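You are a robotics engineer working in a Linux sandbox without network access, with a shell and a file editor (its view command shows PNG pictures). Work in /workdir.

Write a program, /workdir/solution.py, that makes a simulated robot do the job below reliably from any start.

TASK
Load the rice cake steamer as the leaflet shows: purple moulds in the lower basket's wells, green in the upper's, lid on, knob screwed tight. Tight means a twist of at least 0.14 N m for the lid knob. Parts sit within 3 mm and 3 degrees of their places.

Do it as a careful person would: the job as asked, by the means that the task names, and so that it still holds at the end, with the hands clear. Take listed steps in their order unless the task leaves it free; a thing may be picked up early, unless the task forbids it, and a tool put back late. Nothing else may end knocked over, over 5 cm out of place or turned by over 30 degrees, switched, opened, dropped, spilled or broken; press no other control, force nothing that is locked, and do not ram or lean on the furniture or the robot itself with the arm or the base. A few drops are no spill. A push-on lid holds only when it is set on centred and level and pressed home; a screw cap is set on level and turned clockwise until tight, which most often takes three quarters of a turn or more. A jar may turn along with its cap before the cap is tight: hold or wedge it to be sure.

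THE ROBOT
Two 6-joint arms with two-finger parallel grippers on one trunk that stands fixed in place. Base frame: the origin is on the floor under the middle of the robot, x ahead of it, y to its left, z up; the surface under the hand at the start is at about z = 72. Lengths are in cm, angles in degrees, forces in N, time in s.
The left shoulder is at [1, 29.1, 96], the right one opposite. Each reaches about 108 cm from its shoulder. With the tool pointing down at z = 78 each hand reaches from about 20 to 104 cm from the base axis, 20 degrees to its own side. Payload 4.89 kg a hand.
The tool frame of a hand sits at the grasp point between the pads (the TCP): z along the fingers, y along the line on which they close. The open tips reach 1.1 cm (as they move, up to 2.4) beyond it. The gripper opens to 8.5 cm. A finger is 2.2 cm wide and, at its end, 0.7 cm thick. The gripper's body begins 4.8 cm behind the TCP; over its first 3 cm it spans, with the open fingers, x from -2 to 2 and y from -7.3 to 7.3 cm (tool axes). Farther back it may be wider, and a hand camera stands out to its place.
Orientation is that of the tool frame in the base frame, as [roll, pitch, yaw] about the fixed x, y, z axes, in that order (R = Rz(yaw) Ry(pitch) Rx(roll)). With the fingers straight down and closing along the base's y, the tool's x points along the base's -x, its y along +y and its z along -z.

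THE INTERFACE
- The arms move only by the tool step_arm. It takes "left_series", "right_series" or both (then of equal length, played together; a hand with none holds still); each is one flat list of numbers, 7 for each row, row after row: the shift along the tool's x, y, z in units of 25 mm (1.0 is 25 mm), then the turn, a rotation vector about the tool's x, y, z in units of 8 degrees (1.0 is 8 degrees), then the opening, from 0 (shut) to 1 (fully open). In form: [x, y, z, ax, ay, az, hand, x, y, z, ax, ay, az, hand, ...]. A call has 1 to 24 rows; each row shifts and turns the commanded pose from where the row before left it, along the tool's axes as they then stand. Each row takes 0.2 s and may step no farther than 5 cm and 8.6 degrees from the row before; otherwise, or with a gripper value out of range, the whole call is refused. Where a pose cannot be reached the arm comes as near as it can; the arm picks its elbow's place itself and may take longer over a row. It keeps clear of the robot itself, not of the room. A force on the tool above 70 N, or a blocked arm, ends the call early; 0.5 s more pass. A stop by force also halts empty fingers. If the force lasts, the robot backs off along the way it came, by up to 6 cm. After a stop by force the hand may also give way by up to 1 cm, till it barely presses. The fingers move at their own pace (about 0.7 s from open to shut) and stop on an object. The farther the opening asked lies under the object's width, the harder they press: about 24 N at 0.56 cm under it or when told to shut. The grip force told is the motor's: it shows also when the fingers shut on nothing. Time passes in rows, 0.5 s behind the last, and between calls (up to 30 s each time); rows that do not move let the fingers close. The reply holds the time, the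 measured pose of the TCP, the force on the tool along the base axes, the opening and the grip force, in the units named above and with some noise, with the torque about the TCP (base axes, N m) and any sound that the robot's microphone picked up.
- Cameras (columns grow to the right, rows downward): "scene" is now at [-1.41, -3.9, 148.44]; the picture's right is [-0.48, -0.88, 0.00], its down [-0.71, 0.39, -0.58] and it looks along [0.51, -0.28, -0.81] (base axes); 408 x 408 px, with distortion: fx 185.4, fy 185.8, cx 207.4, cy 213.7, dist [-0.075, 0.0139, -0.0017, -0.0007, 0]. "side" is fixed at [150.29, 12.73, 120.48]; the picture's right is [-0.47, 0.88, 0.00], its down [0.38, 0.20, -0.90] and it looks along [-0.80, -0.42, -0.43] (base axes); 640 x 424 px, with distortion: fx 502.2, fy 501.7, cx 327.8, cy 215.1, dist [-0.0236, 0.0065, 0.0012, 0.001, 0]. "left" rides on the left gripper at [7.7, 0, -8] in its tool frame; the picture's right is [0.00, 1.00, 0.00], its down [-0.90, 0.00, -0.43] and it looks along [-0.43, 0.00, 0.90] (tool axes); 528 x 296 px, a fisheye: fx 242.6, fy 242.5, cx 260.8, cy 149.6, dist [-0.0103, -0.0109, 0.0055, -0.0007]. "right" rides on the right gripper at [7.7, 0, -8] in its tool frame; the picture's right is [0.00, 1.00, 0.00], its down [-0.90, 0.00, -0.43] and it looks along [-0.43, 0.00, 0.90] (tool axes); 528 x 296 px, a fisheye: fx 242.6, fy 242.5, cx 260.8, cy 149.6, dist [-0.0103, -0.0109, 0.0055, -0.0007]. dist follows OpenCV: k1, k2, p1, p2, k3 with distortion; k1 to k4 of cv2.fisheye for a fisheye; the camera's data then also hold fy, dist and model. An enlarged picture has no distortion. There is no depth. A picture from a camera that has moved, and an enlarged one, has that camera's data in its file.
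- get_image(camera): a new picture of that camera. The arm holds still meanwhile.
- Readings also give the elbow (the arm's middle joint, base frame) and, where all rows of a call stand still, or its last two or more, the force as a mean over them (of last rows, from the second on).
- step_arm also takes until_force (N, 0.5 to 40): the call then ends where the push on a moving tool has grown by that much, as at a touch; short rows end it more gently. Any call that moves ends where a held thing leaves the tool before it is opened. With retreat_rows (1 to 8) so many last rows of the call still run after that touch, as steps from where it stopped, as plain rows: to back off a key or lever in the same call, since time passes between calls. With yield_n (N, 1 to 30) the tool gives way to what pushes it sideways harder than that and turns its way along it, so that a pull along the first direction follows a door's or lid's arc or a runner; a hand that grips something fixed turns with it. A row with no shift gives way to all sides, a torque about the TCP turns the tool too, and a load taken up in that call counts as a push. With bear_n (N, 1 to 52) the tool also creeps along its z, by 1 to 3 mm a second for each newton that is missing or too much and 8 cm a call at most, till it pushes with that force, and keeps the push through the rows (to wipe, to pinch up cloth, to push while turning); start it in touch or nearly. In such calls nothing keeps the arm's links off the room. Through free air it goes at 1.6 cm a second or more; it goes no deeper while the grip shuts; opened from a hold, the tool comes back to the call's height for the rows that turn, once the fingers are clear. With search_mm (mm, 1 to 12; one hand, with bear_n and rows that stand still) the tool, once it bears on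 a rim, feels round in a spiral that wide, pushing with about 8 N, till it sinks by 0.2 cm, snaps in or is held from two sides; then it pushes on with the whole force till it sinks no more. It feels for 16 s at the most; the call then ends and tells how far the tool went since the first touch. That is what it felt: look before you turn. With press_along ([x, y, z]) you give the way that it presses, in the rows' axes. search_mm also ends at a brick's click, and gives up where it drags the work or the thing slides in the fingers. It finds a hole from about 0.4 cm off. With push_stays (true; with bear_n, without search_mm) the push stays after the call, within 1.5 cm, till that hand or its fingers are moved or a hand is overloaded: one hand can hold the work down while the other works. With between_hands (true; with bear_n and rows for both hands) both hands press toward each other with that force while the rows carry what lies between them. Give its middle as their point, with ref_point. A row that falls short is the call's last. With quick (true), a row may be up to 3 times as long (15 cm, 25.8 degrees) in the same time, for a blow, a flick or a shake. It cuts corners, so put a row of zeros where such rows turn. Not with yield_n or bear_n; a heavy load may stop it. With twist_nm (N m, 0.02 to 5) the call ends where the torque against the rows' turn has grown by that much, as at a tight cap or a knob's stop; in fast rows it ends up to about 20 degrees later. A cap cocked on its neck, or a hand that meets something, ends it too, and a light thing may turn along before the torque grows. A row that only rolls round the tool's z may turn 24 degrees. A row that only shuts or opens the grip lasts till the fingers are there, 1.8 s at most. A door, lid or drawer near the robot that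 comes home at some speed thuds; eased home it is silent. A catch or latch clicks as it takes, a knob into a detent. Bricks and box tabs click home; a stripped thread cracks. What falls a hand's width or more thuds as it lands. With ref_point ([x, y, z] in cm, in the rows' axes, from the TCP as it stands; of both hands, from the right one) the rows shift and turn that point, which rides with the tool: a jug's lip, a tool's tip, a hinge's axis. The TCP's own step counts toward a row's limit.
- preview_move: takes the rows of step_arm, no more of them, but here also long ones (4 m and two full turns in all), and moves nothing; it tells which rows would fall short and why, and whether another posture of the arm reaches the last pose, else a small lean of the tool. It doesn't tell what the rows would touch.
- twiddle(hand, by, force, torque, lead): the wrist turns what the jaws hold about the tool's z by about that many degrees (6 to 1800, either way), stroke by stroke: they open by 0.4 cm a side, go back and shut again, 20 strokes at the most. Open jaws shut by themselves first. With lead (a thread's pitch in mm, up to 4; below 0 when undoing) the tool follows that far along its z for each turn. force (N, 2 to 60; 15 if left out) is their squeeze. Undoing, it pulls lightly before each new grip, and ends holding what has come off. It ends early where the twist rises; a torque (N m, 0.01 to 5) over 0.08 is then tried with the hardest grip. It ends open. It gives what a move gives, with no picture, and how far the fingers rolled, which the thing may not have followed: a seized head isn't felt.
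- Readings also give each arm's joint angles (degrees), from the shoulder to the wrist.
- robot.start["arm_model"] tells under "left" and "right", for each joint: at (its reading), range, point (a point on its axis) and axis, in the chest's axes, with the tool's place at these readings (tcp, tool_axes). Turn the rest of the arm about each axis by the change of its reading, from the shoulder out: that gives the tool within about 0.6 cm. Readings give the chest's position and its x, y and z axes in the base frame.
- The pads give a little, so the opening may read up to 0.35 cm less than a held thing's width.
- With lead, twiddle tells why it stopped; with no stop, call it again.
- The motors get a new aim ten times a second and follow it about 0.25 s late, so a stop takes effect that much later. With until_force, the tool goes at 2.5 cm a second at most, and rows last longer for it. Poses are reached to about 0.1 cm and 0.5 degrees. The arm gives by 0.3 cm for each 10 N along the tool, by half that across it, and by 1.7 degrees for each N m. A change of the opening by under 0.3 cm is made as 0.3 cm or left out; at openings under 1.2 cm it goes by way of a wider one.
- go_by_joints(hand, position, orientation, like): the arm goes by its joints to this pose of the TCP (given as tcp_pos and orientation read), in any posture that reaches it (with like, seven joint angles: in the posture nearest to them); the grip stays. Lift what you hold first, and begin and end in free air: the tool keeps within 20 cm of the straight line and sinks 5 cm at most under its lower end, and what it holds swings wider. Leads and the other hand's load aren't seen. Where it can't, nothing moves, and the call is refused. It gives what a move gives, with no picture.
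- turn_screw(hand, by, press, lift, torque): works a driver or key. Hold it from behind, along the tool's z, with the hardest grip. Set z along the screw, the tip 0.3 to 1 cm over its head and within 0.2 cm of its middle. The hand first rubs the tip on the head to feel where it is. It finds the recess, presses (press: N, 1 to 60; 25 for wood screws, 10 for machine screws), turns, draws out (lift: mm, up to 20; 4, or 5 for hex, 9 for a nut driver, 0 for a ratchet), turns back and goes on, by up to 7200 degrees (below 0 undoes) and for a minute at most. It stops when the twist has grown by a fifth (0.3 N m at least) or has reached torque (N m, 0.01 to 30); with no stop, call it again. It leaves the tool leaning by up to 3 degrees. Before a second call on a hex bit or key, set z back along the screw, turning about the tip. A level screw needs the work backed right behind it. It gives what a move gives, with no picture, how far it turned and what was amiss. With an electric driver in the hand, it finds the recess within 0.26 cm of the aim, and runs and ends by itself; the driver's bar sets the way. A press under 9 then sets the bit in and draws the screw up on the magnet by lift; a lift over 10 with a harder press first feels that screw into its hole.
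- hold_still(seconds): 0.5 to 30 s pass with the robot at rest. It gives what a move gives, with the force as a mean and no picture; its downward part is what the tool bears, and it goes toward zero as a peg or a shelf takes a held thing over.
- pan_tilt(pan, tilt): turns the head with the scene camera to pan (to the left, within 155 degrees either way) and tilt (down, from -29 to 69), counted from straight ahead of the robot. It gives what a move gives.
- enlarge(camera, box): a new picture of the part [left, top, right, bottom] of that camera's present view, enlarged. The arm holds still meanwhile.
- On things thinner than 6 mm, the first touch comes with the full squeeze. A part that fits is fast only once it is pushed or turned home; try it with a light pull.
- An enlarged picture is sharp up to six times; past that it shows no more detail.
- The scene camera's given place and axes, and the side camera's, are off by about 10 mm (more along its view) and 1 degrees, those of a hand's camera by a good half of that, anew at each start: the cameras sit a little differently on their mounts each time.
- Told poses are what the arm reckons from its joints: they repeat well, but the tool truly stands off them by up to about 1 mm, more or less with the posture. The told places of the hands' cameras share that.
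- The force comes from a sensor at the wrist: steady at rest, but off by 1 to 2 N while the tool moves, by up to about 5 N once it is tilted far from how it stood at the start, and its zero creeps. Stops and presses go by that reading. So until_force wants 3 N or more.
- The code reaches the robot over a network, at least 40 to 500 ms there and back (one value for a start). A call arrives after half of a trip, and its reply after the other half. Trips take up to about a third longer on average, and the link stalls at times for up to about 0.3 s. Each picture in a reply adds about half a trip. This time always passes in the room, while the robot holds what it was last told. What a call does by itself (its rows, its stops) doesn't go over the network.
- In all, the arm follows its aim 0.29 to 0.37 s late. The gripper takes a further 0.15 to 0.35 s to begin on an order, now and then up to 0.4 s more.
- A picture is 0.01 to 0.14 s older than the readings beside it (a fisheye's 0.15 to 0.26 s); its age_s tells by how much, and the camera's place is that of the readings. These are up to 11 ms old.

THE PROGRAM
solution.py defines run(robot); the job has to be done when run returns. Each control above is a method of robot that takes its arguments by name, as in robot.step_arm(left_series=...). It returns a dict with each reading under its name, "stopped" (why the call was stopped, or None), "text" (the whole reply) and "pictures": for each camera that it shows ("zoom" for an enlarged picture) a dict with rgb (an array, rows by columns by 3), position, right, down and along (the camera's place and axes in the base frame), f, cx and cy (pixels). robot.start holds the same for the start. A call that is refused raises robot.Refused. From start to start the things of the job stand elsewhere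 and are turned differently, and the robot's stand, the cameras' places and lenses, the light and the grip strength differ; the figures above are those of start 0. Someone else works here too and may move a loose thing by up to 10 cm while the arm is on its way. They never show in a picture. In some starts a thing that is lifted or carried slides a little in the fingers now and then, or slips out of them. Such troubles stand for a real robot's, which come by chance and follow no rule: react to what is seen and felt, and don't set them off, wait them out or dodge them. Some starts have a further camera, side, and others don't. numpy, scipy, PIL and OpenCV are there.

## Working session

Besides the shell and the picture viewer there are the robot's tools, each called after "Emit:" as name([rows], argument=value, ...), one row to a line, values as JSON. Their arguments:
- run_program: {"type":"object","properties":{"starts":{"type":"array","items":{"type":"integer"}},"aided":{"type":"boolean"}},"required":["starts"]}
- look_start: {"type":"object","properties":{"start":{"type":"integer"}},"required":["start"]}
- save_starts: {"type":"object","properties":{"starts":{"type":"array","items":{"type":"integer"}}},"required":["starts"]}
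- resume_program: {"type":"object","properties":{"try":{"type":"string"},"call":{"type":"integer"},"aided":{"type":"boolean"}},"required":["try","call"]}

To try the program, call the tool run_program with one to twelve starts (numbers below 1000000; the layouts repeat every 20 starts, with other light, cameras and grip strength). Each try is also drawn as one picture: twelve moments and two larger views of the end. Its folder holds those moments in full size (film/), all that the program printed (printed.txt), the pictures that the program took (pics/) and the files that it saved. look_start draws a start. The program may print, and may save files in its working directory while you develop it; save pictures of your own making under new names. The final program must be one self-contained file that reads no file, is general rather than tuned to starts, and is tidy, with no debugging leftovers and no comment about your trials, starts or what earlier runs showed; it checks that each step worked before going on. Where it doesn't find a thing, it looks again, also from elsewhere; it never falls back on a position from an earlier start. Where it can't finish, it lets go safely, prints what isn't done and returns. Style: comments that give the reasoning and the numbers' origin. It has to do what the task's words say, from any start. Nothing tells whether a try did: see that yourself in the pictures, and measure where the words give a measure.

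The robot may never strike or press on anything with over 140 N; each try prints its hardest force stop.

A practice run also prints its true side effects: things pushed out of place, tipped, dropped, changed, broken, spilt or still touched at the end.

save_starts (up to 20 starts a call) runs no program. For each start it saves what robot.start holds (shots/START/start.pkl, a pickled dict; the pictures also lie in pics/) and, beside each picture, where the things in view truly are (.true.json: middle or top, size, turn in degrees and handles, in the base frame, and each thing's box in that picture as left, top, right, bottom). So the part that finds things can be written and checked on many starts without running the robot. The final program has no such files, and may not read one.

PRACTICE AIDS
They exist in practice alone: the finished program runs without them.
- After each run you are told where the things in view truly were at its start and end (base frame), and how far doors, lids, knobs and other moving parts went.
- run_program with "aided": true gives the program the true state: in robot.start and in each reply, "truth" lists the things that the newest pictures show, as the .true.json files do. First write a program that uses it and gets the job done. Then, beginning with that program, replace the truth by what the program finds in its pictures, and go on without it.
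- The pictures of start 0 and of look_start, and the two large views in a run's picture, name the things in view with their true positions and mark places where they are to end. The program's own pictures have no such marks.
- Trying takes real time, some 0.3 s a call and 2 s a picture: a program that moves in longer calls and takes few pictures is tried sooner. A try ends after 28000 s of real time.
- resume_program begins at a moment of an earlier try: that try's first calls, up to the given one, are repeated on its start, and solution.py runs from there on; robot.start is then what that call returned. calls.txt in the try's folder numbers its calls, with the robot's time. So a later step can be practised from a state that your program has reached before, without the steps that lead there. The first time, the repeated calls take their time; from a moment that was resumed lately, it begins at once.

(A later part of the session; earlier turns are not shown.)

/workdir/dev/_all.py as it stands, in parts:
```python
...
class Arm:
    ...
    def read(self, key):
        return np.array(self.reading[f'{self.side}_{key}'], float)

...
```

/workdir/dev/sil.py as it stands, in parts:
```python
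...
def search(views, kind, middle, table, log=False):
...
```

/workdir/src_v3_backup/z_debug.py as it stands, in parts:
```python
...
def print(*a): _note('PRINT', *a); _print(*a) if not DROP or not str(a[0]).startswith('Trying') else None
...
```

```bash
cd /workdir; cat src/a_base.py; cat src/z_debug.py
```

```text
"""Load the rice cake steamer with the right arm, guided by its hand camera.

The leaflet's steps are: a basket on the pot, five purple moulds into its wells, the second
basket on the first, five green moulds, the lid, the knob. All handles end in line, and the odd
well of each basket points to the leaflet.

Every part is looked at just before it is gripped, measured again in the hand just before it is
set down, lowered till it is felt to sit, and looked at once more after it has been let go.
Lengths are in cm, angles in degrees, forces in N.
"""
import heapq
from collections import namedtuple
from itertools import islice, product

import cv2
import numpy as np
from scipy.ndimage import gaussian_filter1d
from scipy.optimize import least_squares
from scipy.spatial import cKDTree
from scipy.spatial.transform import Rotation


class Trouble(Exception):
    """A step has not worked, and is worth another look and another try."""


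class Failure(Exception):
    """The job cannot be finished."""


# ---------------------------------------------------------------------------------------------
# Geometry

UP = np.array([0.0, 0.0, 1.0])


def turn(vector):
    """The rotation matrix of a rotation vector in degrees."""
    return Rotation.from_rotvec(np.radians(vector)).as_matrix()


def turn_vector(matrix):
    return np.degrees(Rotation.from_matrix(matrix).as_rotvec())


def heading(angle):
    """Level unit vectors at these angles from x."""
    a = np.radians(angle)
    return np.stack([np.cos(a), np.sin(a), np.zeros_like(a)], axis=-1)


def bearing(vector):
    return np.degrees(np.arctan2(vector[1], vector[0]))


def wrap(angle):
    return (angle + 180.0) % 360.0 - 180.0


def span(vectors):
    """Level length: the height is left out."""
    return np.hypot(vectors[..., 0], vectors[..., 1])


def angle_between(a, b):
    return np.degrees(np.arctan2(np.linalg.norm(np.cross(a, b)), a @ b))


def box_corners(xs, ys, zs):
    return np.array(list(product(xs, ys, zs)), float)


class Pose:
    """A place p with axes R. A part's origin is the middle of its foot, with z up its axis."""

    def __init__(self, p=(0, 0, 0), R=None):
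        self.p = np.array(p, float)
        self.R = np.eye(3) if R is None else R

    def __mul__(self, other):
        return Pose(self(other.p), self.R @ other.R)

    def __call__(self, points):
        return self.p + np.asarray(points, float) @ self.R.T

    def inverse(self):
        return Pose(-self.p @ self.R, self.R.T)

    def nudged(self, change):
        """Shifted by change[:3] and turned about its origin by change[3:], in base axes."""
        return Pose(self.p + change[:3], turn(change[3:]) @ self.R)

    def raised(self, height, way=UP):
        return Pose(self.p + height * way, self.R)

    @property
    def yaw(self):
        return bearing(self.R[:, 0])

    @property
    def tilt(self):
        return angle_between(self.R[:, 2], UP)


def upright(p, yaw=0.0):
    return Pose(p, turn(yaw * UP))


def hand_axes(yaw, lean=0.0):
    """Tool axes, fingers down. At yaw 0 they close along y and the camera is on the robot's side.

    A positive lean swings the fingers away from the camera's side, which lowers the camera.
    """
    return turn(yaw * UP) @ np.diag([-1.0, 1.0, -1.0]) @ turn([0, -lean, 0])


# ---------------------------------------------------------------------------------------------
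# The parts. Sizes were measured in calibrated hand-camera pictures and by touch; heights count
# from a part's foot.

TABLE_GUESS = 72.0          # from the robot's description; the calibration measures it
PAN_RADIUS = 8.5            # pot and baskets alike
PAN_WALL = 0.4
NESTING = 0.7               # the foot of a basket or the lid sinks this far into the rim below
HANDLE_END, HANDLE_WIDTH = 10.3, 3.9
HANDLE_DROP, HANDLE_THICKNESS = 1.55, 0.8       # the handle's top lies this far under the rim
FLOOR = 0.4                 # a basket's floor
WELL_DEPTH = 0.6
WELLS = 4.6 * heading(90 + 72 * np.arange(5)) + FLOOR * UP
ROW_PITCH = 0.646           # between rows of steam holes, which run from handle to handle
DOME_TOP = 2.7              # the lid without its stud
LEAFLET_WIDTH, LEAFLET_DEPTH, LEAFLET_HEIGHT = 42.0, 19.3, 26.5
LEAFLET_SETBACK = 13.5      # of its top edge behind its foot edge
COLOURS = ('purple', 'green')
PANS = ('pot', 'basket')
LARGE = (*PANS, 'lid')

# Circles (radius, height) on each part's surface, from the foot up.
UNDERSIDE = ((2.6, 0.0), (5.3, 0.0), (8.0, 0.0), (PAN_RADIUS, NESTING))
MOULD = ((1.3, 0.0), (1.95, 2.6), (1.95, 2.8))
PROFILE = {'pot': (*UNDERSIDE, (PAN_RADIUS, 5.4)), 'basket': (*UNDERSIDE, (PAN_RADIUS, 4.8)),
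           'lid': (*UNDERSIDE, (8.55, 0.95), (6.0, 1.85), (3.0, 2.5), (0.3, 3.9)),
           'knob': ((1.05, 0.0), (1.05, 1.1), (1.62, 1.55), (1.62, 2.45), (1.1, 2.7)),
           'purple': MOULD, 'green': MOULD}
RADIUS = {kind: max(radius for radius, _ in circles) for kind, circles in PROFILE.items()}
HEIGHT = {kind: circles[-1][1] for kind, circles in PROFILE.items()}


def steam_holes():
    """A hexagonal grid on the basket's floor, out to 7.2 cm, that keeps 2.3 cm from the wells."""
    holes = np.array([[(i + j % 2 / 2) * ROW_PITCH * 2 / 3 ** 0.5, j * ROW_PITCH, FLOOR]
                      for i, j in product(range(-12, 13), repeat=2)])
    return holes[(span(holes) < 7.2) & (span(holes[:, None] - WELLS).min(axis=1) > 2.28)]


HOLES = steam_holes()

# A circle on a part that shows as an edge, where `cue` rises (sign 1) or falls (-1) outward.
# It shows only where the line of sight passes inside or outside the listed (radius, height)s.
Edge = namedtuple('Edge', 'radius height cue sign inside outside', defaults=((), ()))


def mould_edges(colour):
    rim, lip, batter, foot = (1.95, 2.8), (1.74, 2.8), (1.66, 2.33), (1.32, 0.24)
    return [Edge(*rim, colour, -1, outside=[foot]),
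            Edge(*foot, colour + ' wall', -1, outside=[rim]),
            Edge(*lip, colour + ' batter', -1, inside=[batter]),
            Edge(*batter, colour + ' batter', -1, inside=[lip])]


def knob_edges():
    crown, skirt, foot = (1.59, 2.45), (1.59, 1.5), (1.05, 0.0)
    return [Edge(*crown, 'black', -1, outside=[skirt]), Edge(*foot, 'black', -1, outside=[skirt]),
            Edge(*skirt, 'black', -1, outside=[crown, foot])]


EDGES = {'pot': [Edge(8.49, 5.33, 'steel', -1)], 'basket': [Edge(8.49, 4.73, 'steel', -1)],
         'lid': [Edge(8.55, 0.75, 'steel', -1)], 'knob': knob_edges(),
         'purple': mould_edges('purple'), 'green': mould_edges('green')}


def pieces(kind):
    """Points on a part's convex pieces, in its own frame: the body, and a bar for the handles."""
    body = np.vstack([radius * heading(np.arange(0, 360, 15)) + height * UP
                      for radius, height in PROFILE[kind]])
    top = HEIGHT[kind] - HANDLE_DROP
    bar = box_corners((-HANDLE_END, HANDLE_END), (-HANDLE_WIDTH / 2, 0, HANDLE_WIDTH / 2),
                      (top - HANDLE_THICKNESS, top))
    return [body, bar] if kind in PANS else [body]


def hull(kind):
    return np.vstack(pieces(kind))


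def name(kind):
    return kind + ' mould' * (kind in COLOURS)


class Part:
    def __init__(self, kind, pose, weight=0.0):
        self.kind, self.pose = kind, pose
        self.weight = weight        # how good the sighting was that the pose comes from
        self.tried = []             # the hand's axes in the grips tried on it so far

    def __str__(self):
        return name(self.kind)

    @property
    def middle(self):
        return self.pose(HEIGHT[self.kind] / 2 * UP)

    @property
    def points(self):
        return self.pose(hull(self.kind))

    @property
    def askew(self):
        return self.pose.tilt > 1.0

    def solids(self):
        """The part as upright rings: rows of (x, y, inner radius, outer radius, bottom, top)."""
        if self.askew:
            return np.array([[x, y, 0, 0.3, z - 0.3, z + 0.3] for x, y, z in self.points])
        radius, height = RADIUS[self.kind], HEIGHT[self.kind]
        rings = [(0, 0, 0, radius, 0, height)]
        if self.kind == 'lid':
            rings = [(0, 0, 0, radius, 0, 1.5), (0, 0, 0, 6.5, 0, DOME_TOP),
                     (0, 0, 0, 0.3, 0, height)]
        elif self.kind in PANS:
            rings = [(0, 0, radius - PAN_WALL, radius, 0, height),
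                     (0, 0, 0, radius, 0, FLOOR + WELL_DEPTH)]
            rings += [(x, y, 0, 1.2, 0, height - HANDLE_DROP)
                      for x in (-9.3, 9.3) for y in (-1.1, 1.1)]
        rings = np.array(rings, float)
        rings[:, :2] = self.pose(rings[:, :3] * (1, 1, 0))[:, :2]
        rings[:, 4:] += self.pose.p[2]
        return rings


# ==== development only ====
import pickle, traceback, sys, os
np.set_printoptions(precision=2, suppress=True, linewidth=170)
DROP = {}   #DROP
if DROP: TRIES = 10
_KIND = {'steamer pot': 'pot', 'steamer basket': 'basket', 'steamer lid': 'lid', 'lid knob': 'knob', 'purple cake mould': 'purple', 'green cake mould': 'green'}
_MOVES = []
_LOG, _NOTES, _S = [], [], {'truth': None, 'n': 0, 't': 0, 'drops': 0}
def _note(*a): _NOTES.append(f"[{_S['n']} t{_S['t']:.0f}] " + ' '.join(str(x) for x in a))
class _Spy:
    def __init__(s, robot): s._r = robot; s.start = robot.start; s.Refused = robot.Refused
    def __getattr__(s, name):
        f = getattr(s._r, name)
        def g(**k):
            r = f(**k); _S['n'] += 1; _S['t'] = r.get('t', _S['t'])
            if name == 'enlarge': _S['truth'] = r.get('truth'); _S['pic'] = r['pictures']['zoom']
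            if name == 'step_arm': _MOVES.append(f"[{_S['n']} t{_S['t']:.1f}] {len(k.get('right_series', ())) // 7} {({a: b for a, b in k.items() if 'series' not in a})} dz {2.5 * sum(k.get('right_series', [0] * 7)[2::7]):.2f} {r['right_tcp_pos']} F {r['right_force']} T {r['right_torque']} w {r['right_gripper_width']} | " + ' / '.join(l for l in r['text'].split('\n') if not l.startswith(('left_', 'right_', 't:', 'chest', 'head', 'truth')))[:300])
            extra = [l for l in r['text'].split('\n') if ('sound' in l.lower() or 'hear' in l.lower())]
            if r.get('stopped') and 'as much as was asked' not in r['stopped'] or extra: _note('STOP', (r.get('stopped') or '')[:80], extra, r.get('right_tcp_pos'), r.get('right_gripper_width'))
            return r
        return g
def _err(kind, pose):
    T = [t for t in _S['truth'] or [] if _KIND.get(t['name']) == kind]
    if not T: return ''
    c = pose(HEIGHT[kind] / 2 * UP); t = min(T, key=lambda t: np.linalg.norm(t['centre'] - c))
    return f"err {c - t['centre']} tilt {pose.tilt:.1f}/{t['tilt']}" + (f" yaw {wrap(pose.yaw - t['yaw']):.1f}" if kind in PANS else '')
def _wrap(name, after):
    f = getattr(Job, name)
    def g(self, *a, **k):
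        r = f(self, *a, **k); after(self, r, *a); return r
    setattr(Job, name, g)
def _look(self, v, *a):
    st = [f.name for f in traceback.extract_stack() if f.name not in ('g', '_look', 'look_at')]
    _LOG.append(dict(n=_S['n'], pic={k: x for k, x in _S['pic'].items() if k != 'rgb'}, p=v.tool.p, R=v.tool.R, w=self.arm.width, truth=_S['truth'], tag='/'.join(st[-2:]),
        mount=(self.mount.p, self.mount.R), table=self.room.table, held=self.held and (self.held.kind, self.held.pose.p, self.held.pose.R), leaflet=self.room.leaflet and (self.room.leaflet.p, self.room.leaflet.R), ground=self.room.ground,
        parts=[(q.kind, q.pose.p, q.pose.R, q in self.room.stack) for q in self.room.loose + self.room.stack]))
_wrap('look', _look)
_wrap('refit', lambda s, r, v, p, *a: (p.kind in LARGE or not r) and _note('refit', p.kind, r and _err(p.kind, r)))
_wrap('measure_held', lambda s, r: _note('held', s.held.kind, r, s.held.pose.p, round(180 - s.held.pose.tilt, 1), _err(s.held.kind, s.arm.pose * s.held.pose)))
_wrap('pick', lambda s, r, p, *a: _note('picked', p.kind, p.pose.p, _err(p.kind, p.pose), s.held.pose.p, round(180 - s.held.pose.tilt, 1), s.arm.width))
_wrap('lower', lambda s, r, tool, *a: _note('lowered', r and round(r, 2), s.arm.pose.p - tool.p, s.arm.read('force')))
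_wrap('track_down', lambda s, r, l: _note('tracked', l.kind, l.middle, '->', [(p.middle, _err(p.kind, p.pose)) for p in s.room.loose[-1:] if p.kind == l.kind], len(s.room.loose)))
_wrap('screw_down', lambda s, r: _note('screwed', r, s.arm.pose.p - s.stud(), s.arm.read('torque')))
_wrap('survey', lambda s, r: _note('survey', s.mount.p, turn_vector(s.mount.R), round(s.room.table, 2), ''.join(sorted(p.kind[0] for p in s.room.loose)), s.room.leaflet.p))
_travel = Job.travel
def _dropping_travel(self, goal):
    rng = _S['rng']
    st = [f.name for f in traceback.extract_stack()]
    key = self.held and self.held.kind
    if self.held and 'set_down' not in st and not self.lost and _S.get(key, 0) < DROP.get(key, 0) and ('swing_in' not in st or rng.random() < 0.3):
        _S[key] = _S.get(key, 0) + 1
        way = self.room.route(self.arm.aim, goal, self.hand(), self.held.pose); k = rng.integers(max(len(way) - DROP.get('late', 99), 1), len(way) + 1); arm = self.arm
        tip = rng.choice(DROP.get('tip', [0])) if self.held.kind not in LARGE else 0
        arm.play(way[:max(k - 2, 0)]) if k > 2 else None
        if tip:
            arm.play(way[max(k - 2, 0):k]); g = arm.aim * Pose(R=turn([0, tip, 0])); g = g.raised(2.0)
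            if self.room.room_for(g, self.hand(), self.room.solids()) > 1: arm.straight(g)
            arm.grip(self.held_width + 1.5)
        else:
            arm.opening = self.held_width + 2.0; arm.play(way[max(k - 2, 0):k + 1])
        arm.move([arm.aim] * 3); _note('DROPPED', self.held.kind, k, len(way), tip, (arm.pose * self.held.pose).p); self.back_off(5); arm.grip(0); self.check()
    return _travel(self, goal)
Job.travel = _dropping_travel
def _after_pick(s, r, p, *a):
    if DROP and p.kind == 'basket' and a and a[0] is not None and _S['rng'].random() < 0.5:
        e = _S['rng'].uniform(1, 8) * heading(_S['rng'].uniform(0, 360)); _note('MISPLACED', e); s.shift_stack(s.top().pose.raised(1, e))
_wrap('pick', _after_pick)
_print = print
def print(*a): _note('PRINT', *a); _print(*a) if not DROP or not str(a[0]).startswith('Trying') else None
_run = run
def run(robot):
    _S['rng'] = np.random.default_rng(int(abs(sum(robot.start['right_tcp_pos']) * 100)) + DROP.get('seed', 0))
    try: _run(_Spy(robot))
    except Exception: _note(traceback.format_exc()); _print(traceback.format_exc()[-600:])
    finally:
        pickle.dump(_LOG, open('log.pkl', 'wb')); open('notes.txt', 'w').write('\n'.join(_NOTES) + '\n'); open('moves.txt', 'w').write('\n'.join(_MOVES) + '\n')
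```

```bash
cd /workdir; sed -n '/^class Arm/,/^class Room/p' src/c_arm.py; cat dev/off.py; cat dev/ed.py; ls runs | tail -50 | tr '\n' ' '
```

```text
class Arm:
    """Moves one hand through poses of the base frame."""

    def __init__(self, robot, side):
        self.robot, self.side, self.reading = robot, side, robot.start
        self.aim = self.pose            # rows are relative, so the commanded pose is tracked here
        self.opening = min(self.width, FULL_OPENING)

    def read(self, key):
        return np.array(self.reading[f'{self.side}_{key}'], float)

    @property
    def pose(self):
        axes = Rotation.from_euler('xyz', self.read('orientation'), degrees=True).as_matrix()
        return Pose(self.read('tcp_pos'), axes)

    @property
    def width(self):
        return float(self.read('gripper_width'))

    def play(self, poses, **options):
        """One row for each pose. Gives the reason if the robot stopped early, else None."""
        for first in range(0, len(poses), 24):
            rows = poses[first:first + 24]
            series = []
            for before, pose in zip([self.aim] + rows, rows):
                row = before.inverse() * pose
                series += [*(row.p / 2.5), *(turn_vector(row.R) / 8), self.opening / FULL_OPENING]
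            options[self.side + '_series'] = [float(value) for value in series]
            try:
                self.reading = self.robot.step_arm(**options)
            except self.robot.Refused as refusal:
                raise Trouble(f'a move was refused ({refusal})') from refusal
            self.aim = rows[-1]
            if self.reading['stopped']:
                break
        if self.reading['stopped'] or 'bear_n' in options:     # the robot has moved the aim itself
            self.aim = self.pose
        return self.reading['stopped']

    def move(self, poses, **options):
        """Play poses in free air, and come to rest so that a picture will be sharp."""
        stopped = self.play(poses + poses[-1:], **options)
        # The robot reaches its aim to 0.1 cm and 0.5 degrees. Following the readings only in
        # part averages that out of the tracked aim; a larger gap means that it fell short.
        pose = self.pose
        shift, rotation = pose.p - self.aim.p, turn_vector(pose.R @ self.aim.R.T)
        short = np.linalg.norm(shift) > 0.6 or np.linalg.norm(rotation) > 2.5
        _note('short', shift, rotation, self.reading['text'][:700].replace('\n', ' | ')) if short else None
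        self.aim = pose if short else self.aim.nudged(np.r_[0.5 * shift, 0.25 * rotation])
        return stopped or ('it fell short of its aim' if short else None)

    def straight(self, goal, step=2.0, **options):
        return self.move(between(self.aim, goal, step), **options)

    def feel(self, goal, step=0.15, force=4.0):
        """Creep straight to a pose, till a touch. Gives how far before it the touch came."""
        back = self.aim.p - goal.p
        if not self.play(between(self.aim, goal, step), until_force=force):
            return None
        # The command stays on the rows' line, as far along as the tool got.
        back /= np.linalg.norm(back)
        left = (self.pose.p - goal.p) @ back
        self.aim = goal.raised(left, back)
        return left

    def roll(self, angle, step, **options):
        """Turn the hand about its own axis; with the fingers down, that is clockwise."""
        angles = np.linspace(0, angle, round(angle / step) + 1)[1:]
        return self.play([self.aim * upright((0, 0, 0), a) for a in angles], **options)

    def grip(self, opening):
        """Set the fingers and wait for them. Gives the width that they end at."""
        self.opening = min(opening, FULL_OPENING)
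        self.play([self.aim])
        return self.width

    def ease_off(self, opening):
        """Open the fingers after a push. That leaves the commanded pose up to 6 mm under the tool,
        which shows only in a move; so the hand goes up by as much and takes its bearings anew."""
        self.grip(opening)
        self.play([self.aim.raised(0.6)] * 2)
        self.aim = self.pose


# ---------------------------------------------------------------------------------------------
# What stands where, and the ways between

def climb(track, spare, height_cost):
    """The cheapest heights along a track of poses, by a shortest-path search; None if blocked."""
    start, goal = track[0], track[-1]
    heights = np.arange(min(start.p[2], goal.p[2]), max(start.p[2], goal.p[2]) + 20, 1.4)

    def pose_at(i, k):
        return track[i].raised(heights[k] - track[i].p[2])

    first = (0, np.abs(heights - start.p[2]).argmin())
    last = (len(track) - 1, np.abs(heights - goal.p[2]).argmin())
    queue, before = [(0.0, first, first, True)], {}
    while queue:
        cost, node, parent, checked = heapq.heappop(queue)
        if node in before:
            continue
        if not checked:
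            a, b = pose_at(*parent), goal if node == last else pose_at(*node)
            gaps = [spare(Pose((a.p + b.p) / 2, b.R)), spare(b)]
            if None not in gaps:        # 2 cm of room are wanted, as the arm cuts corners
                heapq.heappush(queue, (cost + 3 * max(2.0 - min(gaps), 0), node, parent, True))
            continue
        before[node] = parent
        if node == last:
            way = [goal]
            while (node := before[node]) != first:
                way.insert(0, pose_at(*node))
            return way
        for di, dk in product((0, 1), range(-2, 3)):
            i, k = node[0] + di, node[1] + dk
            if i < len(track) and 0 <= k < len(heights) and (i, k) not in before:
                step_cost = 1 + 0.03 * dk ** 2 + height_cost * k
                heapq.heappush(queue, (cost + step_cost, (i, k), node, False))
    return None


def grope(start, goal, spare, axis):
    """For tight corners: grow ways from both ends toward random poses till two of them meet."""
    chance, line = np.random.default_rng(0), between(start, goal, 5.0, axis)
    from_start, from_goal = [[start]], [[goal]]

    def extend(ways, target):
        way = min(ways, key=lambda way: np.linalg.norm(way[-1].p - target.p)
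                  + 20 * np.linalg.norm(way[-1].R - target.R))
        for pose in between(way[-1], target, 1.0, axis):
            if spare(pose) is None:
                return None
            way = way + [pose]
            ways.append(way)
        return way

    for spread in np.linspace(0.3, 1.0, 600):
        target = line[chance.integers(len(line))].raised(10 * spread)
        target = target.nudged(spread * chance.normal(0, (10, 10, 6, 25, 25, 40)))
        first, second = extend(from_start, target), extend(from_goal, target)
        if first and second:
            return first[1:] + second[-2::-1]
    return None


class Room:
import sys,glob,pickle,time
src=''.join(open(f).read() for f in sorted(glob.glob('/workdir/src/[a-y]_*.py')))
open('/workdir/dev/_all.py','w').write(src)
from _all import *
np.set_printoptions(precision=2,suppress=True,linewidth=170)
KIND={'steamer pot':'pot','steamer basket':'basket','steamer lid':'lid','lid knob':'knob','purple cake mould':'purple','green cake mould':'green','steamer leaflet':'leaflet'}
def views(f,mount=Pose()):
    log=pickle.load(open(f,'rb'))
    return [View(l['pic'],Pose(l['p'],l['R']),l['w'],mount) for l in log],log
def truth(log):
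    T={}
    for l in log:
        for t in l['truth'] or []:
            if t['name'] in KIND: T[(KIND[t['name']],tuple(t['centre']))]=(KIND[t['name']],np.r_[t['centre'][:2],t['foot_top_z'][0]],t['yaw'])
    return list(T.values())
def near(T,kind,p):
    c=[t for t in T if t[0]==kind]
    return min(c,key=lambda t:span(t[1]-p)) if c else None
def draw(v,rgb,kind=None,pose=None,holes=None,gain=1.3):
    im=cv2.convertScaleAbs(rgb,alpha=gain);e=cv2.morphologyEx(v.hidden,cv2.MORPH_GRADIENT,np.ones((2,2)))>0;im[e]=(0,120,255)
    if kind:
        for ed in EDGES[kind]:
            px,n=find_edge(v,ed,pose,.2)
            for q in px: cv2.circle(im,tuple(np.int32(q*16)),24,(255,255,0),-1,cv2.LINE_AA,4)
            P=v.pixels(pose(ed.radius*heading(np.arange(0,360,3.))+ed.height*UP));cv2.polylines(im,[np.int32(P*16)],True,(255,0,0),1,cv2.LINE_AA,4)
    if holes is not None:
        for q in holes: cv2.circle(im,tuple(np.int32(q*16)),40,(0,255,255),1,cv2.LINE_AA,4)
    return im
def sheet(ims,cols,name='../m.png',w=480):
    ims=[cv2.resize(i,(w,w),interpolation=cv2.INTER_AREA) for i in ims];ims+=[ims[0]*0]*(-len(ims)%cols)
    cv2.imwrite(name,np.vstack([np.hstack(ims[i:i+cols]) for i in range(0,len(ims),cols)])[:,:,::-1])
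def load(run):
    d=f'/workdir/runs/{run}';log=pickle.load(open(d+'/log.pkl','rb'));files=sorted(glob.glob(d+'/pics/*_zoom.png'),key=lambda f:int(f.split('/')[-1].split('_')[0]))[-len(log):]
    for l,f in zip(log,files): l['file']=f
    g=white_balance(cv2.imread(log[0]['file'])[:,:,::-1])
    for l in log: l['gains']=g
    return log
def view(l):
    l['pic']['rgb']=cv2.imread(l['file'])[:,:,::-1].copy();return View(l['pic'],Pose(l['p'],l['R']),l['w'],Pose(*l['mount']),l['gains'])
def sub(f,a,b):
    s=open(f).read(); assert s.count(a)==1,(f,a[:50],s.count(a)); open(f,'w').write(s.replace(a,b))
def between(f,a,b,new):
    s=open(f).read(); i=s.index(a); j=s.index(b,i); open(f,'w').write(s[:i]+new+s[j:])
A,B,C,D,E_,F,Z=['/workdir/src/'+n+'.py' for n in 'a_base b_vision c_arm d_scout e_handler f_job z_debug'.split()]
037_start214 037_start3 038_start204 038_start207 038_start211 038_start214 038_start218 038_start220 038_start221 038_start222 038_start223 038_start225 038_start226 038_start234 039_start222 039_start240 039_start241 039_start242 039_start243 039_start244 039_start245 039_start246 039_start247 039_start248 039_start249 039_start250 040_start242 040_start244 041_start251 041_start252 041_start253 041_start254 041_start255 041_start256 041_start257 041_start258 041_start259 041_start260 041_start261 041_start263 042_start300 042_start301 042_start302 042_start303 042_start304 042_start305 042_start306 042_start307 042_start308 042_start309 
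```

```bash
cd /workdir; d=$(ls -d runs/041_start* | head -1); echo $d; cat $d/notes.txt | cut -c1-190 | head -120
```

```text
runs/041_start251
[21 t49] survey [ 0.25  0.37 -0.15] [ 0.15 -0.08  0.14] 72.08 bbgggggklppppp [ 72.65 -44.85  72.08]
[23 t67] refit pot err [0.07 0.02 0.08] tilt 0.0/0 yaw -0.6
[25 t71] refit pot err [0.02 0.04 0.08] tilt 0.0/0 yaw -0.5
[27 t74] refit basket err [-0.04  0.01  0.08] tilt 0.0/0 yaw -0.4
[32 t83] picked basket [ 95.86 -35.69  72.08] err [-0.04  0.01  0.08] tilt 0.0/0 yaw -0.4 [-0.  -8.3  4.4] 0.2 0.39
[34 t86] held basket True [ 0.15 -8.33  4.58] 0.6 err [-0.09 -0.02 -0.05] tilt 0.4/1 yaw -0.3
[37 t93] lowered -0.08 [-0.03  0.   -0.08] [ 0.5 -0.4 -1.2]
[42 t98] refit basket err [0.01 0.06 0.08] tilt 0.0/0 yaw -0.6
[49 t110] picked purple [ 85.38 -16.97  72.08] err [-0.12 -0.07  0.08] tilt 0.0/0 [0.01 0.   3.95] 0.2 3.8
[51 t113] refit basket err [ 0.08 -0.    0.08] tilt 0.0/0 yaw -0.7
[52 t113] held purple True [0.02 0.01 3.99] 0.2 err [ 0.02 -0.07  0.08] tilt 0.3/0
[55 t120] lowered -0.04 [ 0.02 -0.01 -0.04] [0.6 0.  0.7]
[64 t134] picked purple [ 78.99 -11.03  72.08] err [-0.01 -0.03  0.08] tilt 0.0/0 [-0.04  0.    4.05] 0.1 3.8
[66 t138] refit basket err [0.03 0.06 0.08] tilt 0.0/0 yaw -0.6
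[67 t138] held purple True [-0.   -0.03  4.05] 0.1 err [-0.13  0.07  0.05] tilt 0.2/0
[70 t145] lowered -0.01 [ 0.05  0.06 -0.01] [ 0.5 -0.5  0.8]
[78 t157] PRINT Trying again: the fingers missed the purple mould.
[88 t171]   refine purple [66.61 -9.37 72.08] 0 -> [66.58 -9.59 71.99] 0.4 0.8
[88 t171] tracked purple [ 72.05 -13.46  73.48] -> [(array([66.57, -9.59, 73.48]), 'err [-0.03  0.01  0.08] tilt 0.0/0')] 11
[95 t182] picked purple [ 72.27 -19.35  72.08] err [0.07 0.05 0.08] tilt 0.0/0 [0.04 0.   3.98] 0.1 3.77
[97 t184] refit basket err [-0.1   0.07  0.08] tilt 0.0/0 yaw -0.7
[98 t184] held purple True [0.1  0.01 4.04] 0.1 err [-0.12 -0.07  0.01] tilt 0.2/0
[101 t192] lowered -0.07 [-0.   -0.03 -0.07] [ 0.2 -0.3  1. ]
[110 t205] picked purple [66.59 -9.67 72.08] err [-0.01 -0.07  0.08] tilt 0.0/0 [0.06 0.   3.96] 0.2 3.8
[112 t210] refit basket err [-0.12  0.03  0.08] tilt 0.0/0 yaw -0.6
[113 t210] held purple True [ 0.02 -0.03  3.98] 0.2 err [-0.15  0.11  0.03] tilt 0.3/0
[116 t217] lowered -0.02 [-0.   -0.   -0.02] [0.6 0.3 1.2]
[125 t230] picked purple [ 66.2  -16.41  72.08] err [-0.   -0.01  0.08] tilt 0.0/0 [0.03 0.   3.93] 0.0 3.8
[127 t233] refit basket err [-0.11 -0.03  0.08] tilt 0.0/0 yaw -0.6
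[128 t233] held purple True [ 0.13 -0.07  4.02] 0.0 err [-0.06 -0.02  0.03] tilt 0.2/0
[131 t240] lowered -0.08 [ 0.04  0.03 -0.08] [ 0.4 -0.1  1.3]
[135 t244] refit basket err [-0.13 -0.01  0.08] tilt 0.0/0 yaw -0.7
[137 t246] refit basket err [-0.05  0.03  0.08] tilt 0.0/0 yaw -0.7
[139 t252] refit basket err [-0.03  0.02  0.08] tilt 0.0/0 yaw -0.6
[139 t252] well [ 0.12  0.03 -0.08] 0.8 0.92
[139 t252] well [ 0.15 -0.02 -0.07] 1.1 0.93
[139 t252] well [ 0.06  0.03 -0.08] 0.9 0.92
[139 t252] well [ 0.07 -0.06 -0.1 ] 0.4 0.99
[139 t252] well [ 0.03  0.04 -0.1 ] 0.6 0.91
[141 t254] refit basket err [-0.04 -0.    0.08] tilt 0.0/0 yaw -0.7
[143 t258] refit basket err [-0.13 -0.05  0.08] tilt 0.0/0 yaw -1.0
[148 t268] picked basket [ 46.57 -35.45  72.08] err [-0.13 -0.05  0.08] tilt 0.0/0 yaw -1.0 [-0.05  8.3   4.3 ] 0.1 0.36
[150 t271] held basket True [-0.05  8.22  4.42] 0.3 err [-0.15  0.08  0.02] tilt 0.5/1 yaw -1.0
[153 t277] lowered -0.03 [ 0.01 -0.04 -0.03] [ 0.4 -0.1 -0.7]
[158 t283] refit basket err [ 0.02 -0.06  0.08] tilt 0.0/0 yaw -0.7
[165 t295] picked green [56.52 -8.67 72.08] err [0.02 0.03 0.08] tilt 0.0/0 [-0.    0.    3.83] 0.3 3.8
[167 t298] refit basket err [ 0.05 -0.01  0.08] tilt 0.0/0 yaw -0.7
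[168 t298] held green True [ 0.02 -0.04  3.9 ] 0.3 err [-0.06  0.12  0.01] tilt 0.0/0
[171 t306] lowered -0.07 [ 0.07  0.01 -0.07] [0.2 0.4 1.7]
[180 t320] picked green [ 50.33 -18.7   72.08] err [-0.07  0.    0.08] tilt 0.0/0 [0.01 0.   3.96] 0.4 3.8
[182 t323] refit basket err [0.02 0.01 0.08] tilt 0.0/0 yaw -0.6
[183 t323] held green True [ 0.1  -0.03  4.  ] 0.4 err [-0.13  0.04  0.05] tilt 0.1/0
[186 t331] lowered -0.04 [ 0.03 -0.01 -0.04] [0.2 0.1 1.3]
[195 t345] picked green [ 43.79 -15.93  72.08] err [-0.11 -0.03  0.08] tilt 0.0/0 [0.02 0.   3.95] 0.2 3.8
[197 t348] refit basket err [0.   0.01 0.08] tilt 0.0/0 yaw -0.6
[198 t348] held green True [ 0.05 -0.04  3.98] 0.2 err [-0.01 -0.08  0.03] tilt 0.2/0
[201 t356] lowered -0.03 [ 0.05 -0.02 -0.03] [ 0.8 -0.7  1. ]
[210 t370] picked green [ 30.02 -15.34  72.08] err [ 0.02 -0.04  0.08] tilt 0.0/0 [-0.03  0.    3.93] 0.1 3.77
[212 t375] refit basket err [-0.05 -0.03  0.08] tilt 0.0/0 yaw -0.7
[213 t375] held green True [ 0.   -0.01  4.  ] 0.1 err [ 0.05 -0.02  0.03] tilt 0.3/0
[216 t382] lowered -0.05 [ 0.03  0.02 -0.05] [0.4 0.2 1. ]
[225 t397] picked green [ 28.74 -26.63  72.08] err [-0.06 -0.03  0.08] tilt 0.0/0 [-0.3  -0.    3.93] 5.9 3.8
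[227 t401] refit basket err [-0.04 -0.13  0.08] tilt 0.0/0 yaw -0.6
[228 t401] held green True [-0.28 -0.07  3.99] 5.9 err [-0.02 -0.01  0.07] tilt 0.2/0
[231 t408] lowered -0.03 [ 0.1  -0.05 -0.03] [ 1.5 -0.3  1.3]
[235 t413] refit basket err [ 0.03 -0.03  0.08] tilt 0.0/0 yaw -0.7
[237 t415] refit basket err [ 0.01 -0.01  0.08] tilt 0.0/0 yaw -0.6
[239 t420] refit basket err [ 0.01 -0.05  0.08] tilt 0.0/0 yaw -0.6
[239 t420] well [ 0.09 -0.1  -0.08] 1.0 0.92
[239 t420] well [ 0.13 -0.07 -0.07] 1.3 0.94
[239 t420] well [ 0.12  0.04 -0.09] 1.1 0.93
[239 t420] well [-0.06  0.04 -0.11] 0.5 0.98
[239 t420] well [ 0.11 -0.08 -0.09] 0.8 0.86
[241 t422] refit basket err [ 0.03 -0.05  0.08] tilt 0.0/0 yaw -0.7
[243 t427] refit lid err [0.08 0.1  0.13] tilt 0.0/0
[245 t429] refit lid err [0.05 0.19 0.13] tilt 0.0/0
[250 t437] picked lid [105.75 -19.01  72.08] err [0.05 0.19 0.13] tilt 0.0/0 [-2.44  0.    4.98] 27.8 0.57
[252 t441] held lid True [-2.43 -0.01  4.97] 27.9 err [-0.02  0.13  0.08] tilt 0.2/0
[255 t447] lowered 0.03 [ 0.07 -0.    0.03] [-1.3 -0.2  1.5]
[260 t452] refit lid err [-0.02  0.03  0.13] tilt 0.0/0
[262 t454] refit lid err [-0.01  0.04  0.13] tilt 0.0/0
[269 t466] picked knob [ 36.87 -12.38  72.08] err [-0.03  0.02  0.03] tilt 0.0/0 [0.02 0.   3.56] 0.1 3.28
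[272 t476] held knob True [0.1  0.01 3.57] 0.1 err [ 0.03 -0.04  0.06] tilt 0.1/0
[275 t481] lowered -0.65 [-0.    0.04 -0.65] [0.6 0.3 1.6]
[310 t584] STOP stopped in row 4 (right hand): the torque grew by the amount asked; the commande [] [72.08, -32.73, 91.38] 3.2
[311 t585] screwed 0.25 [0.02 0.12 2.5 ] [0.01 0.18 0.23]
[316 t591] refit lid err [0.01 0.08 0.13] tilt 0.0/0
[318 t593] knobfit [-0.   -0.07 -0.  ] 1.0
[318 t593] PRINT The knob is tight at 0.25 N m.
[318 t593] PRINT The steamer is loaded and closed.
```

```bash
cd /workdir/dev; cat > bud.py <<'E'
import re,glob,sys,numpy as np,collections
np.set_printoptions(precision=3,suppress=True)
V=lambda s:np.array([float(x) for x in s.split()])
R=collections.defaultdict(list)
for pre in sys.argv[1:]:
  for d in sorted(glob.glob(f'/workdir/runs/{pre}_start*')):
    try:L=open(d+'/notes.txt').read().split('\n')
    except: continue
    ref=held=None;nb=0;kind=None
    for l in L:
        m=re.search(r'refit (\w+) err \[(.*?)\]',l)
        if m: ref=V(m[2]); 
        if m and abs(ref[:2]).max()<.5: R['refit '+m[1]].append(ref)
        m=re.search(r'held (\w+) True \[(.*?)\] .* err \[(.*?)\]',l)
        if m: kind=m[1];held=V(m[3]); 
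        if m and abs(held[:2]).max()<.6: R['held '+kind].append(held); R['held-ref '+kind].append(held-ref); R['inhand '+kind].append(V(m[2]))
        m=re.search(r'lowered (\S+) \[(.*?)\] \[(.*?)\]',l)
        if m and kind and m[1]!='None' and abs(V(m[2])[:2]).max()<.5: R['lowered '+kind].append(V(m[2]));R['force '+kind].append(V(m[3])); kind=None
        m=re.search(r'\] well \[(.*?)\]',l)
        if m: R['well'].append(V(m[1]))
for k in sorted(R): a=np.array(R[k]);print(f'{k:18s}',len(a),a.mean(0),a.std(0))
E
python3 bud.py 038 039 040 041; cd ..; d=runs/041_start251; sed -n 18,40p $d/moves.txt | cut -c1-200
```

```text
force basket       75 [-0.012  0.055 -0.672] [0.514 0.438 1.105]
force green        187 [0.029 0.136 0.931] [0.486 0.514 0.597]
force knob         36 [-0.064 -0.003  0.428] [0.562 0.543 0.759]
force lid          36 [-0.094  0.089  1.033] [1.001 0.717 0.855]
force purple       190 [0.174 0.099 0.883] [0.443 0.438 0.496]
held basket        75 [-0.029 -0.007 -0.042] [0.066 0.063 0.052]
held green         187 [-0.033 -0.017 -0.02 ] [0.065 0.069 0.057]
held knob          36 [ 0.054 -0.069  0.028] [0.052 0.057 0.074]
held lid           36 [ 0.002 -0.008  0.045] [0.062 0.057 0.055]
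held purple        190 [-0.034 -0.02  -0.02 ] [0.071 0.078 0.052]
held-ref basket    75 [-0.022 -0.034 -0.076] [0.051 0.066 0.036]
held-ref green     187 [-0.015 -0.006 -0.054] [0.068 0.072 0.036]
held-ref knob      36 [ 0.074 -0.056 -0.054] [0.049 0.054 0.076]
held-ref lid       36 [-0.026 -0.016 -0.037] [0.059 0.05  0.041]
held-ref purple    190 [-0.024 -0.005 -0.053] [0.07  0.067 0.036]
inhand basket      75 [ 0.017 -4.746  4.447] [0.063 6.745 0.066]
inhand green       187 [0.042 0.011 4.015] [0.248 0.035 0.089]
inhand knob        36 [0.182 0.003 3.608] [0.242 0.026 0.092]
inhand lid         36 [-2.129 -0.004  5.093] [0.76  0.043 0.244]
inhand purple      190 [0.073 0.011 4.011] [0.126 0.034 0.073]
lowered basket     75 [ 0.008 -0.005 -0.068] [0.029 0.032 0.031]
lowered green      187 [ 0.016  0.01  -0.045] [0.034 0.033 0.054]
lowered knob       36 [ 0.025  0.003 -0.416] [0.032 0.027 0.26 ]
lowered lid        36 [0.025 0.008 0.028] [0.042 0.031 0.051]
lowered purple     190 [ 0.015  0.004 -0.046] [0.029 0.036 0.042]
refit basket       850 [-0.006 -0.01   0.035] [0.064 0.066 0.038]
refit lid          203 [0.015 0.007 0.083] [0.077 0.076 0.035]
refit pot          76 [-0.003  0.008  0.033] [0.061 0.056 0.037]
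well               395 [ 0.055  0.005 -0.087] [0.063 0.059 0.02 ]
[31 t82.0] 1 {} dz 0.00 [95.95, -27.41, 76.48] F [0.9, -0.3, -0.1] T [0.01, -0.06, 0.05] w 0.39 | right joints allow a turn about the tool's z of: [170.0, -170.0]
[32 t83.4] 4 {} dz -4.50 [96.02, -27.42, 80.9] F [0.8, -0.4, -2.0] T [0.21, 0.1, -0.01] w 0.39 | right joints allow a turn about the tool's z of: [170.0, -170.0]
[33 t86.5] 11 {} dz -3.42 [66.76, -26.24, 84.42] F [0.5, -0.4, -1.6] T [0.17, 0.16, -0.01] w 0.39 | right joints allow a turn about the tool's z of: [210.0, -130.0]
[35 t88.2] 2 {} dz -0.00 [66.84, -26.16, 84.44] F [0.8, -0.3, -2.0] T [0.16, 0.22, -0.02] w 0.39 | right joints allow a turn about the tool's z of: [210.0, -130.0]
[36 t89.6] 4 {'until_force': 6.0} dz 1.74 [66.78, -26.14, 82.68] F [1.2, -0.1, -1.8] T [0.14, 0.27, -0.01] w 0.39 | right joints allow a turn about the tool's z of: [210.0, -130.0]
[37 t92.8] 14 {'until_force': 4.0} dz 2.00 [66.77, -26.14, 81.2] F [0.5, -0.4, -1.2] T [0.16, 0.14, -0.02] w 0.39 | right joints allow a turn about the tool's z of: [210.0, -130.0] / stopped in row 13
[38 t93.9] 2 {} dz 0.00 [66.77, -26.14, 81.22] F [0.7, 0.0, -1.9] T [0.11, 0.19, 0.0] w 0.39 | right joints allow a turn about the tool's z of: [210.0, -130.0]
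[39 t95.3] 1 {} dz 0.00 [66.77, -26.14, 81.22] F [0.5, -0.3, -0.3] T [0.05, 0.07, 0.0] w 2.0 | right joints allow a turn about the tool's z of: [210.0, -130.0]
[40 t96.8] 4 {} dz -6.00 [66.77, -26.14, 87.17] F [0.4, 0.1, 0.3] T [-0.02, 0.06, -0.02] w 2.0 | right joints allow a turn about the tool's z of: [210.0, -130.0]
[41 t98.5] 5 {} dz -6.35 [74.0, -31.57, 93.54] F [0.6, -0.2, -0.4] T [0.01, 0.09, -0.01] w 2.0 | right joints allow a turn about the tool's z of: [200.0, -140.0]
[43 t101.8] 7 {} dz 9.53 [85.56, -17.03, 84.0] F [-0.1, -0.9, 0.0] T [0.11, -0.02, -0.02] w 4.99 | right joints allow a turn about the tool's z of: [200.0, -140.0]
[45 t103.2] 3 {} dz 2.99 [85.39, -16.96, 81.1] F [0.2, -0.2, 0.2] T [0.02, 0.02, -0.01] w 4.99 | right joints allow a turn about the tool's z of: [200.0, -140.0]
[46 t106.1] 11 {'until_force': 6.0} dz 5.04 [85.39, -16.96, 76.02] F [0.7, -0.1, 0.5] T [0.02, 0.08, -0.01] w 4.99 | right joints allow a turn about the tool's z of: [200.0, -140.0]
[47 t107.1] 2 {} dz 0.00 [85.38, -16.96, 76.02] F [0.4, 0.0, 0.5] T [-0.01, 0.05, -0.01] w 4.99 | right joints allow a turn about the tool's z of: [200.0, -140.0]
[48 t108.3] 1 {} dz 0.00 [85.38, -16.96, 76.03] F [0.4, -0.2, 0.9] T [0.05, 0.05, -0.01] w 3.8 | right joints allow a turn about the tool's z of: [200.0, -140.0]
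[49 t109.8] 4 {} dz -4.50 [85.38, -16.94, 80.52] F [0.6, -0.4, -0.3] T [0.05, 0.08, -0.02] w 3.8 | right joints allow a turn about the tool's z of: [200.0, -140.0]
[50 t112.7] 10 {} dz -6.93 [72.14, -37.15, 87.37] F [0.7, -0.1, -0.2] T [0.01, 0.1, -0.02] w 3.8 | right joints allow a turn about the tool's z of: [260.0, -80.0]
[53 t114.4] 2 {} dz -0.00 [72.19, -37.27, 87.35] F [0.5, 0.2, -0.1] T [-0.03, 0.07, -0.02] w 3.8 | right joints allow a turn about the tool's z of: [260.0, -80.0]
[54 t117.0] 10 {'until_force': 6.0} dz 4.90 [72.17, -37.21, 82.51] F [0.3, -0.2, 0.4] T [0.02, 0.05, -0.01] w 3.8 | right joints allow a turn about the tool's z of: [260.0, -80.0]
[55 t119.9] 13 {'until_force': 4.0} dz 1.90 [72.17, -37.2, 81.13] F [0.6, 0.0, 0.7] T [0.0, 0.07, 0.0] w 3.8 | right joints allow a turn about the tool's z of: [260.0, -80.0] / stopped in row 11 (righ
[56 t121.5] 1 {} dz 0.00 [72.17, -37.2, 81.12] F [0.5, 0.0, 0.0] T [-0.01, 0.06, 0.0] w 4.6 | right joints allow a turn about the tool's z of: [260.0, -80.0]
[57 t123.2] 5 {} dz -7.00 [72.1, -37.19, 88.09] F [0.6, 0.3, -0.4] T [-0.05, 0.09, -0.04] w 4.6 | right joints allow a turn about the tool's z of: [260.0, -80.0]
[58 t125.8] 9 {} dz 4.12 [79.13, -11.02, 84.06] F [0.5, -0.4, 0.4] T [0.06, 0.07, -0.01] w 4.99 | right joints allow a turn about the tool's z of: [250.0, -90.0]
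```

View /workdir/start0/pics/000_side.png

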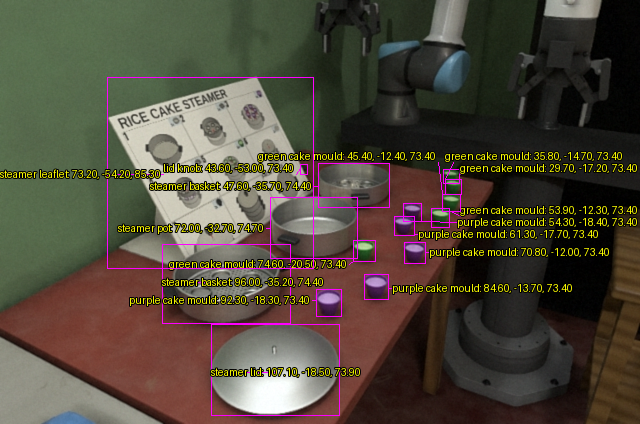

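```bash
cd /workdir; ls runs/042_start304 runs/042_start304/film; cat runs/042_start304/*.txt | grep -v '^[0-9]' | tail -30 | cut -c1-600; ls shots | head -3; python3 -c "
import json,glob
f=sorted(glob.glob('shots/0/pics/*.true.json'))
print(f)
print(open(f[-1]).read()[:1800])"
```

```text
runs/042_start304:
calls.txt
film
film.png
pics
printed.txt
solution.py

runs/042_start304/film:
00_0s.png
01_28s.png
02_75s.png
03_99s.png
04_128s.png
05_166s.png
06_217s.png
07_267s.png
08_329s.png
09_406s.png
10_505s.png
11_597s.png
Trying again: the fingers missed the green mould.
The knob is tight at 0.24 N m.
The steamer is loaded and closed.
0
1
10
['shots/0/pics/000_left.true.json', 'shots/0/pics/000_right.true.json', 'shots/0/pics/000_scene.true.json', 'shots/0/pics/000_side.true.json']
{"time_s": 0.0, "things": [{"name": "steamer pot", "centre": [72.0, -32.7, 74.7], "size": [20.6, 17.0, 5.4], "yaw": -180.0, "tilt": 0, "foot_top_z": [72.0, 77.4], "box": [270, 197, 357, 258]}, {"name": "steamer basket", "centre": [96.0, -35.2, 74.4], "size": [20.6, 17.0, 4.8], "yaw": 146.0, "tilt": 0, "foot_top_z": [72.0, 76.8], "box": [162, 244, 290, 323]}, {"name": "purple cake mould", "centre": [84.6, -13.7, 73.4], "size": [3.8, 3.8, 2.8], "yaw": 46.0, "tilt": 0, "foot_top_z": [72.0, 74.8], "box": [364, 274, 388, 299]}, {"name": "purple cake mould", "centre": [92.3, -18.3, 73.4], "size": [3.8, 3.8, 2.8], "yaw": 155.0, "tilt": 0, "foot_top_z": [72.0, 74.8], "box": [316, 289, 341, 316]}, {"name": "purple cake mould", "centre": [61.3, -17.7, 73.4], "size": [3.8, 3.8, 2.8], "yaw": -158.0, "tilt": 0, "foot_top_z": [72.0, 74.8], "box": [394, 216, 414, 235]}, {"name": "purple cake mould", "centre": [70.8, -12.0, 73.4], "size": [3.8, 3.8, 2.8], "yaw": -73.0, "tilt": 0, "foot_top_z": [72.0, 74.8],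 "box": [404, 242, 425, 263]}, {"name": "purple cake mould", "centre": [54.3, -18.4, 73.4], "size": [3.8, 3.8, 2.8], "yaw": -86.0, "tilt": 0, "foot_top_z": [72.0, 74.8], "box": [403, 203, 421, 221]}, {"name": "steamer basket", "centre": [47.6, -35.7, 74.4], "size": [20.6, 17.0, 4.8], "yaw": -145.0, "tilt": 0, "foot_top_z": [72.0, 76.8], "box": [318, 163, 389, 207]}, {"name": "green cake mould", "centre": [53.9, -12.3, 73.4], "size": [3.8, 3.8, 2.8], "yaw": -174.0, "tilt": 0, "foot_top_z": [72.0, 74.8], "box": [431, 208, 449, 227]}, {"name": "green cake mould", "centre": [74.6, -20.5, 73.4], "size": [3.8, 3.8, 2.8], "yaw": 90.0, "tilt": 0, "foot_top_z": [72.0, 74.8], "box": [353, 240, 375, 261]}, {"name": "green cake mould", "centre": [29.7, -17.2, 73.4], "size": [3.8, 3.8, 2.8], "yaw
```

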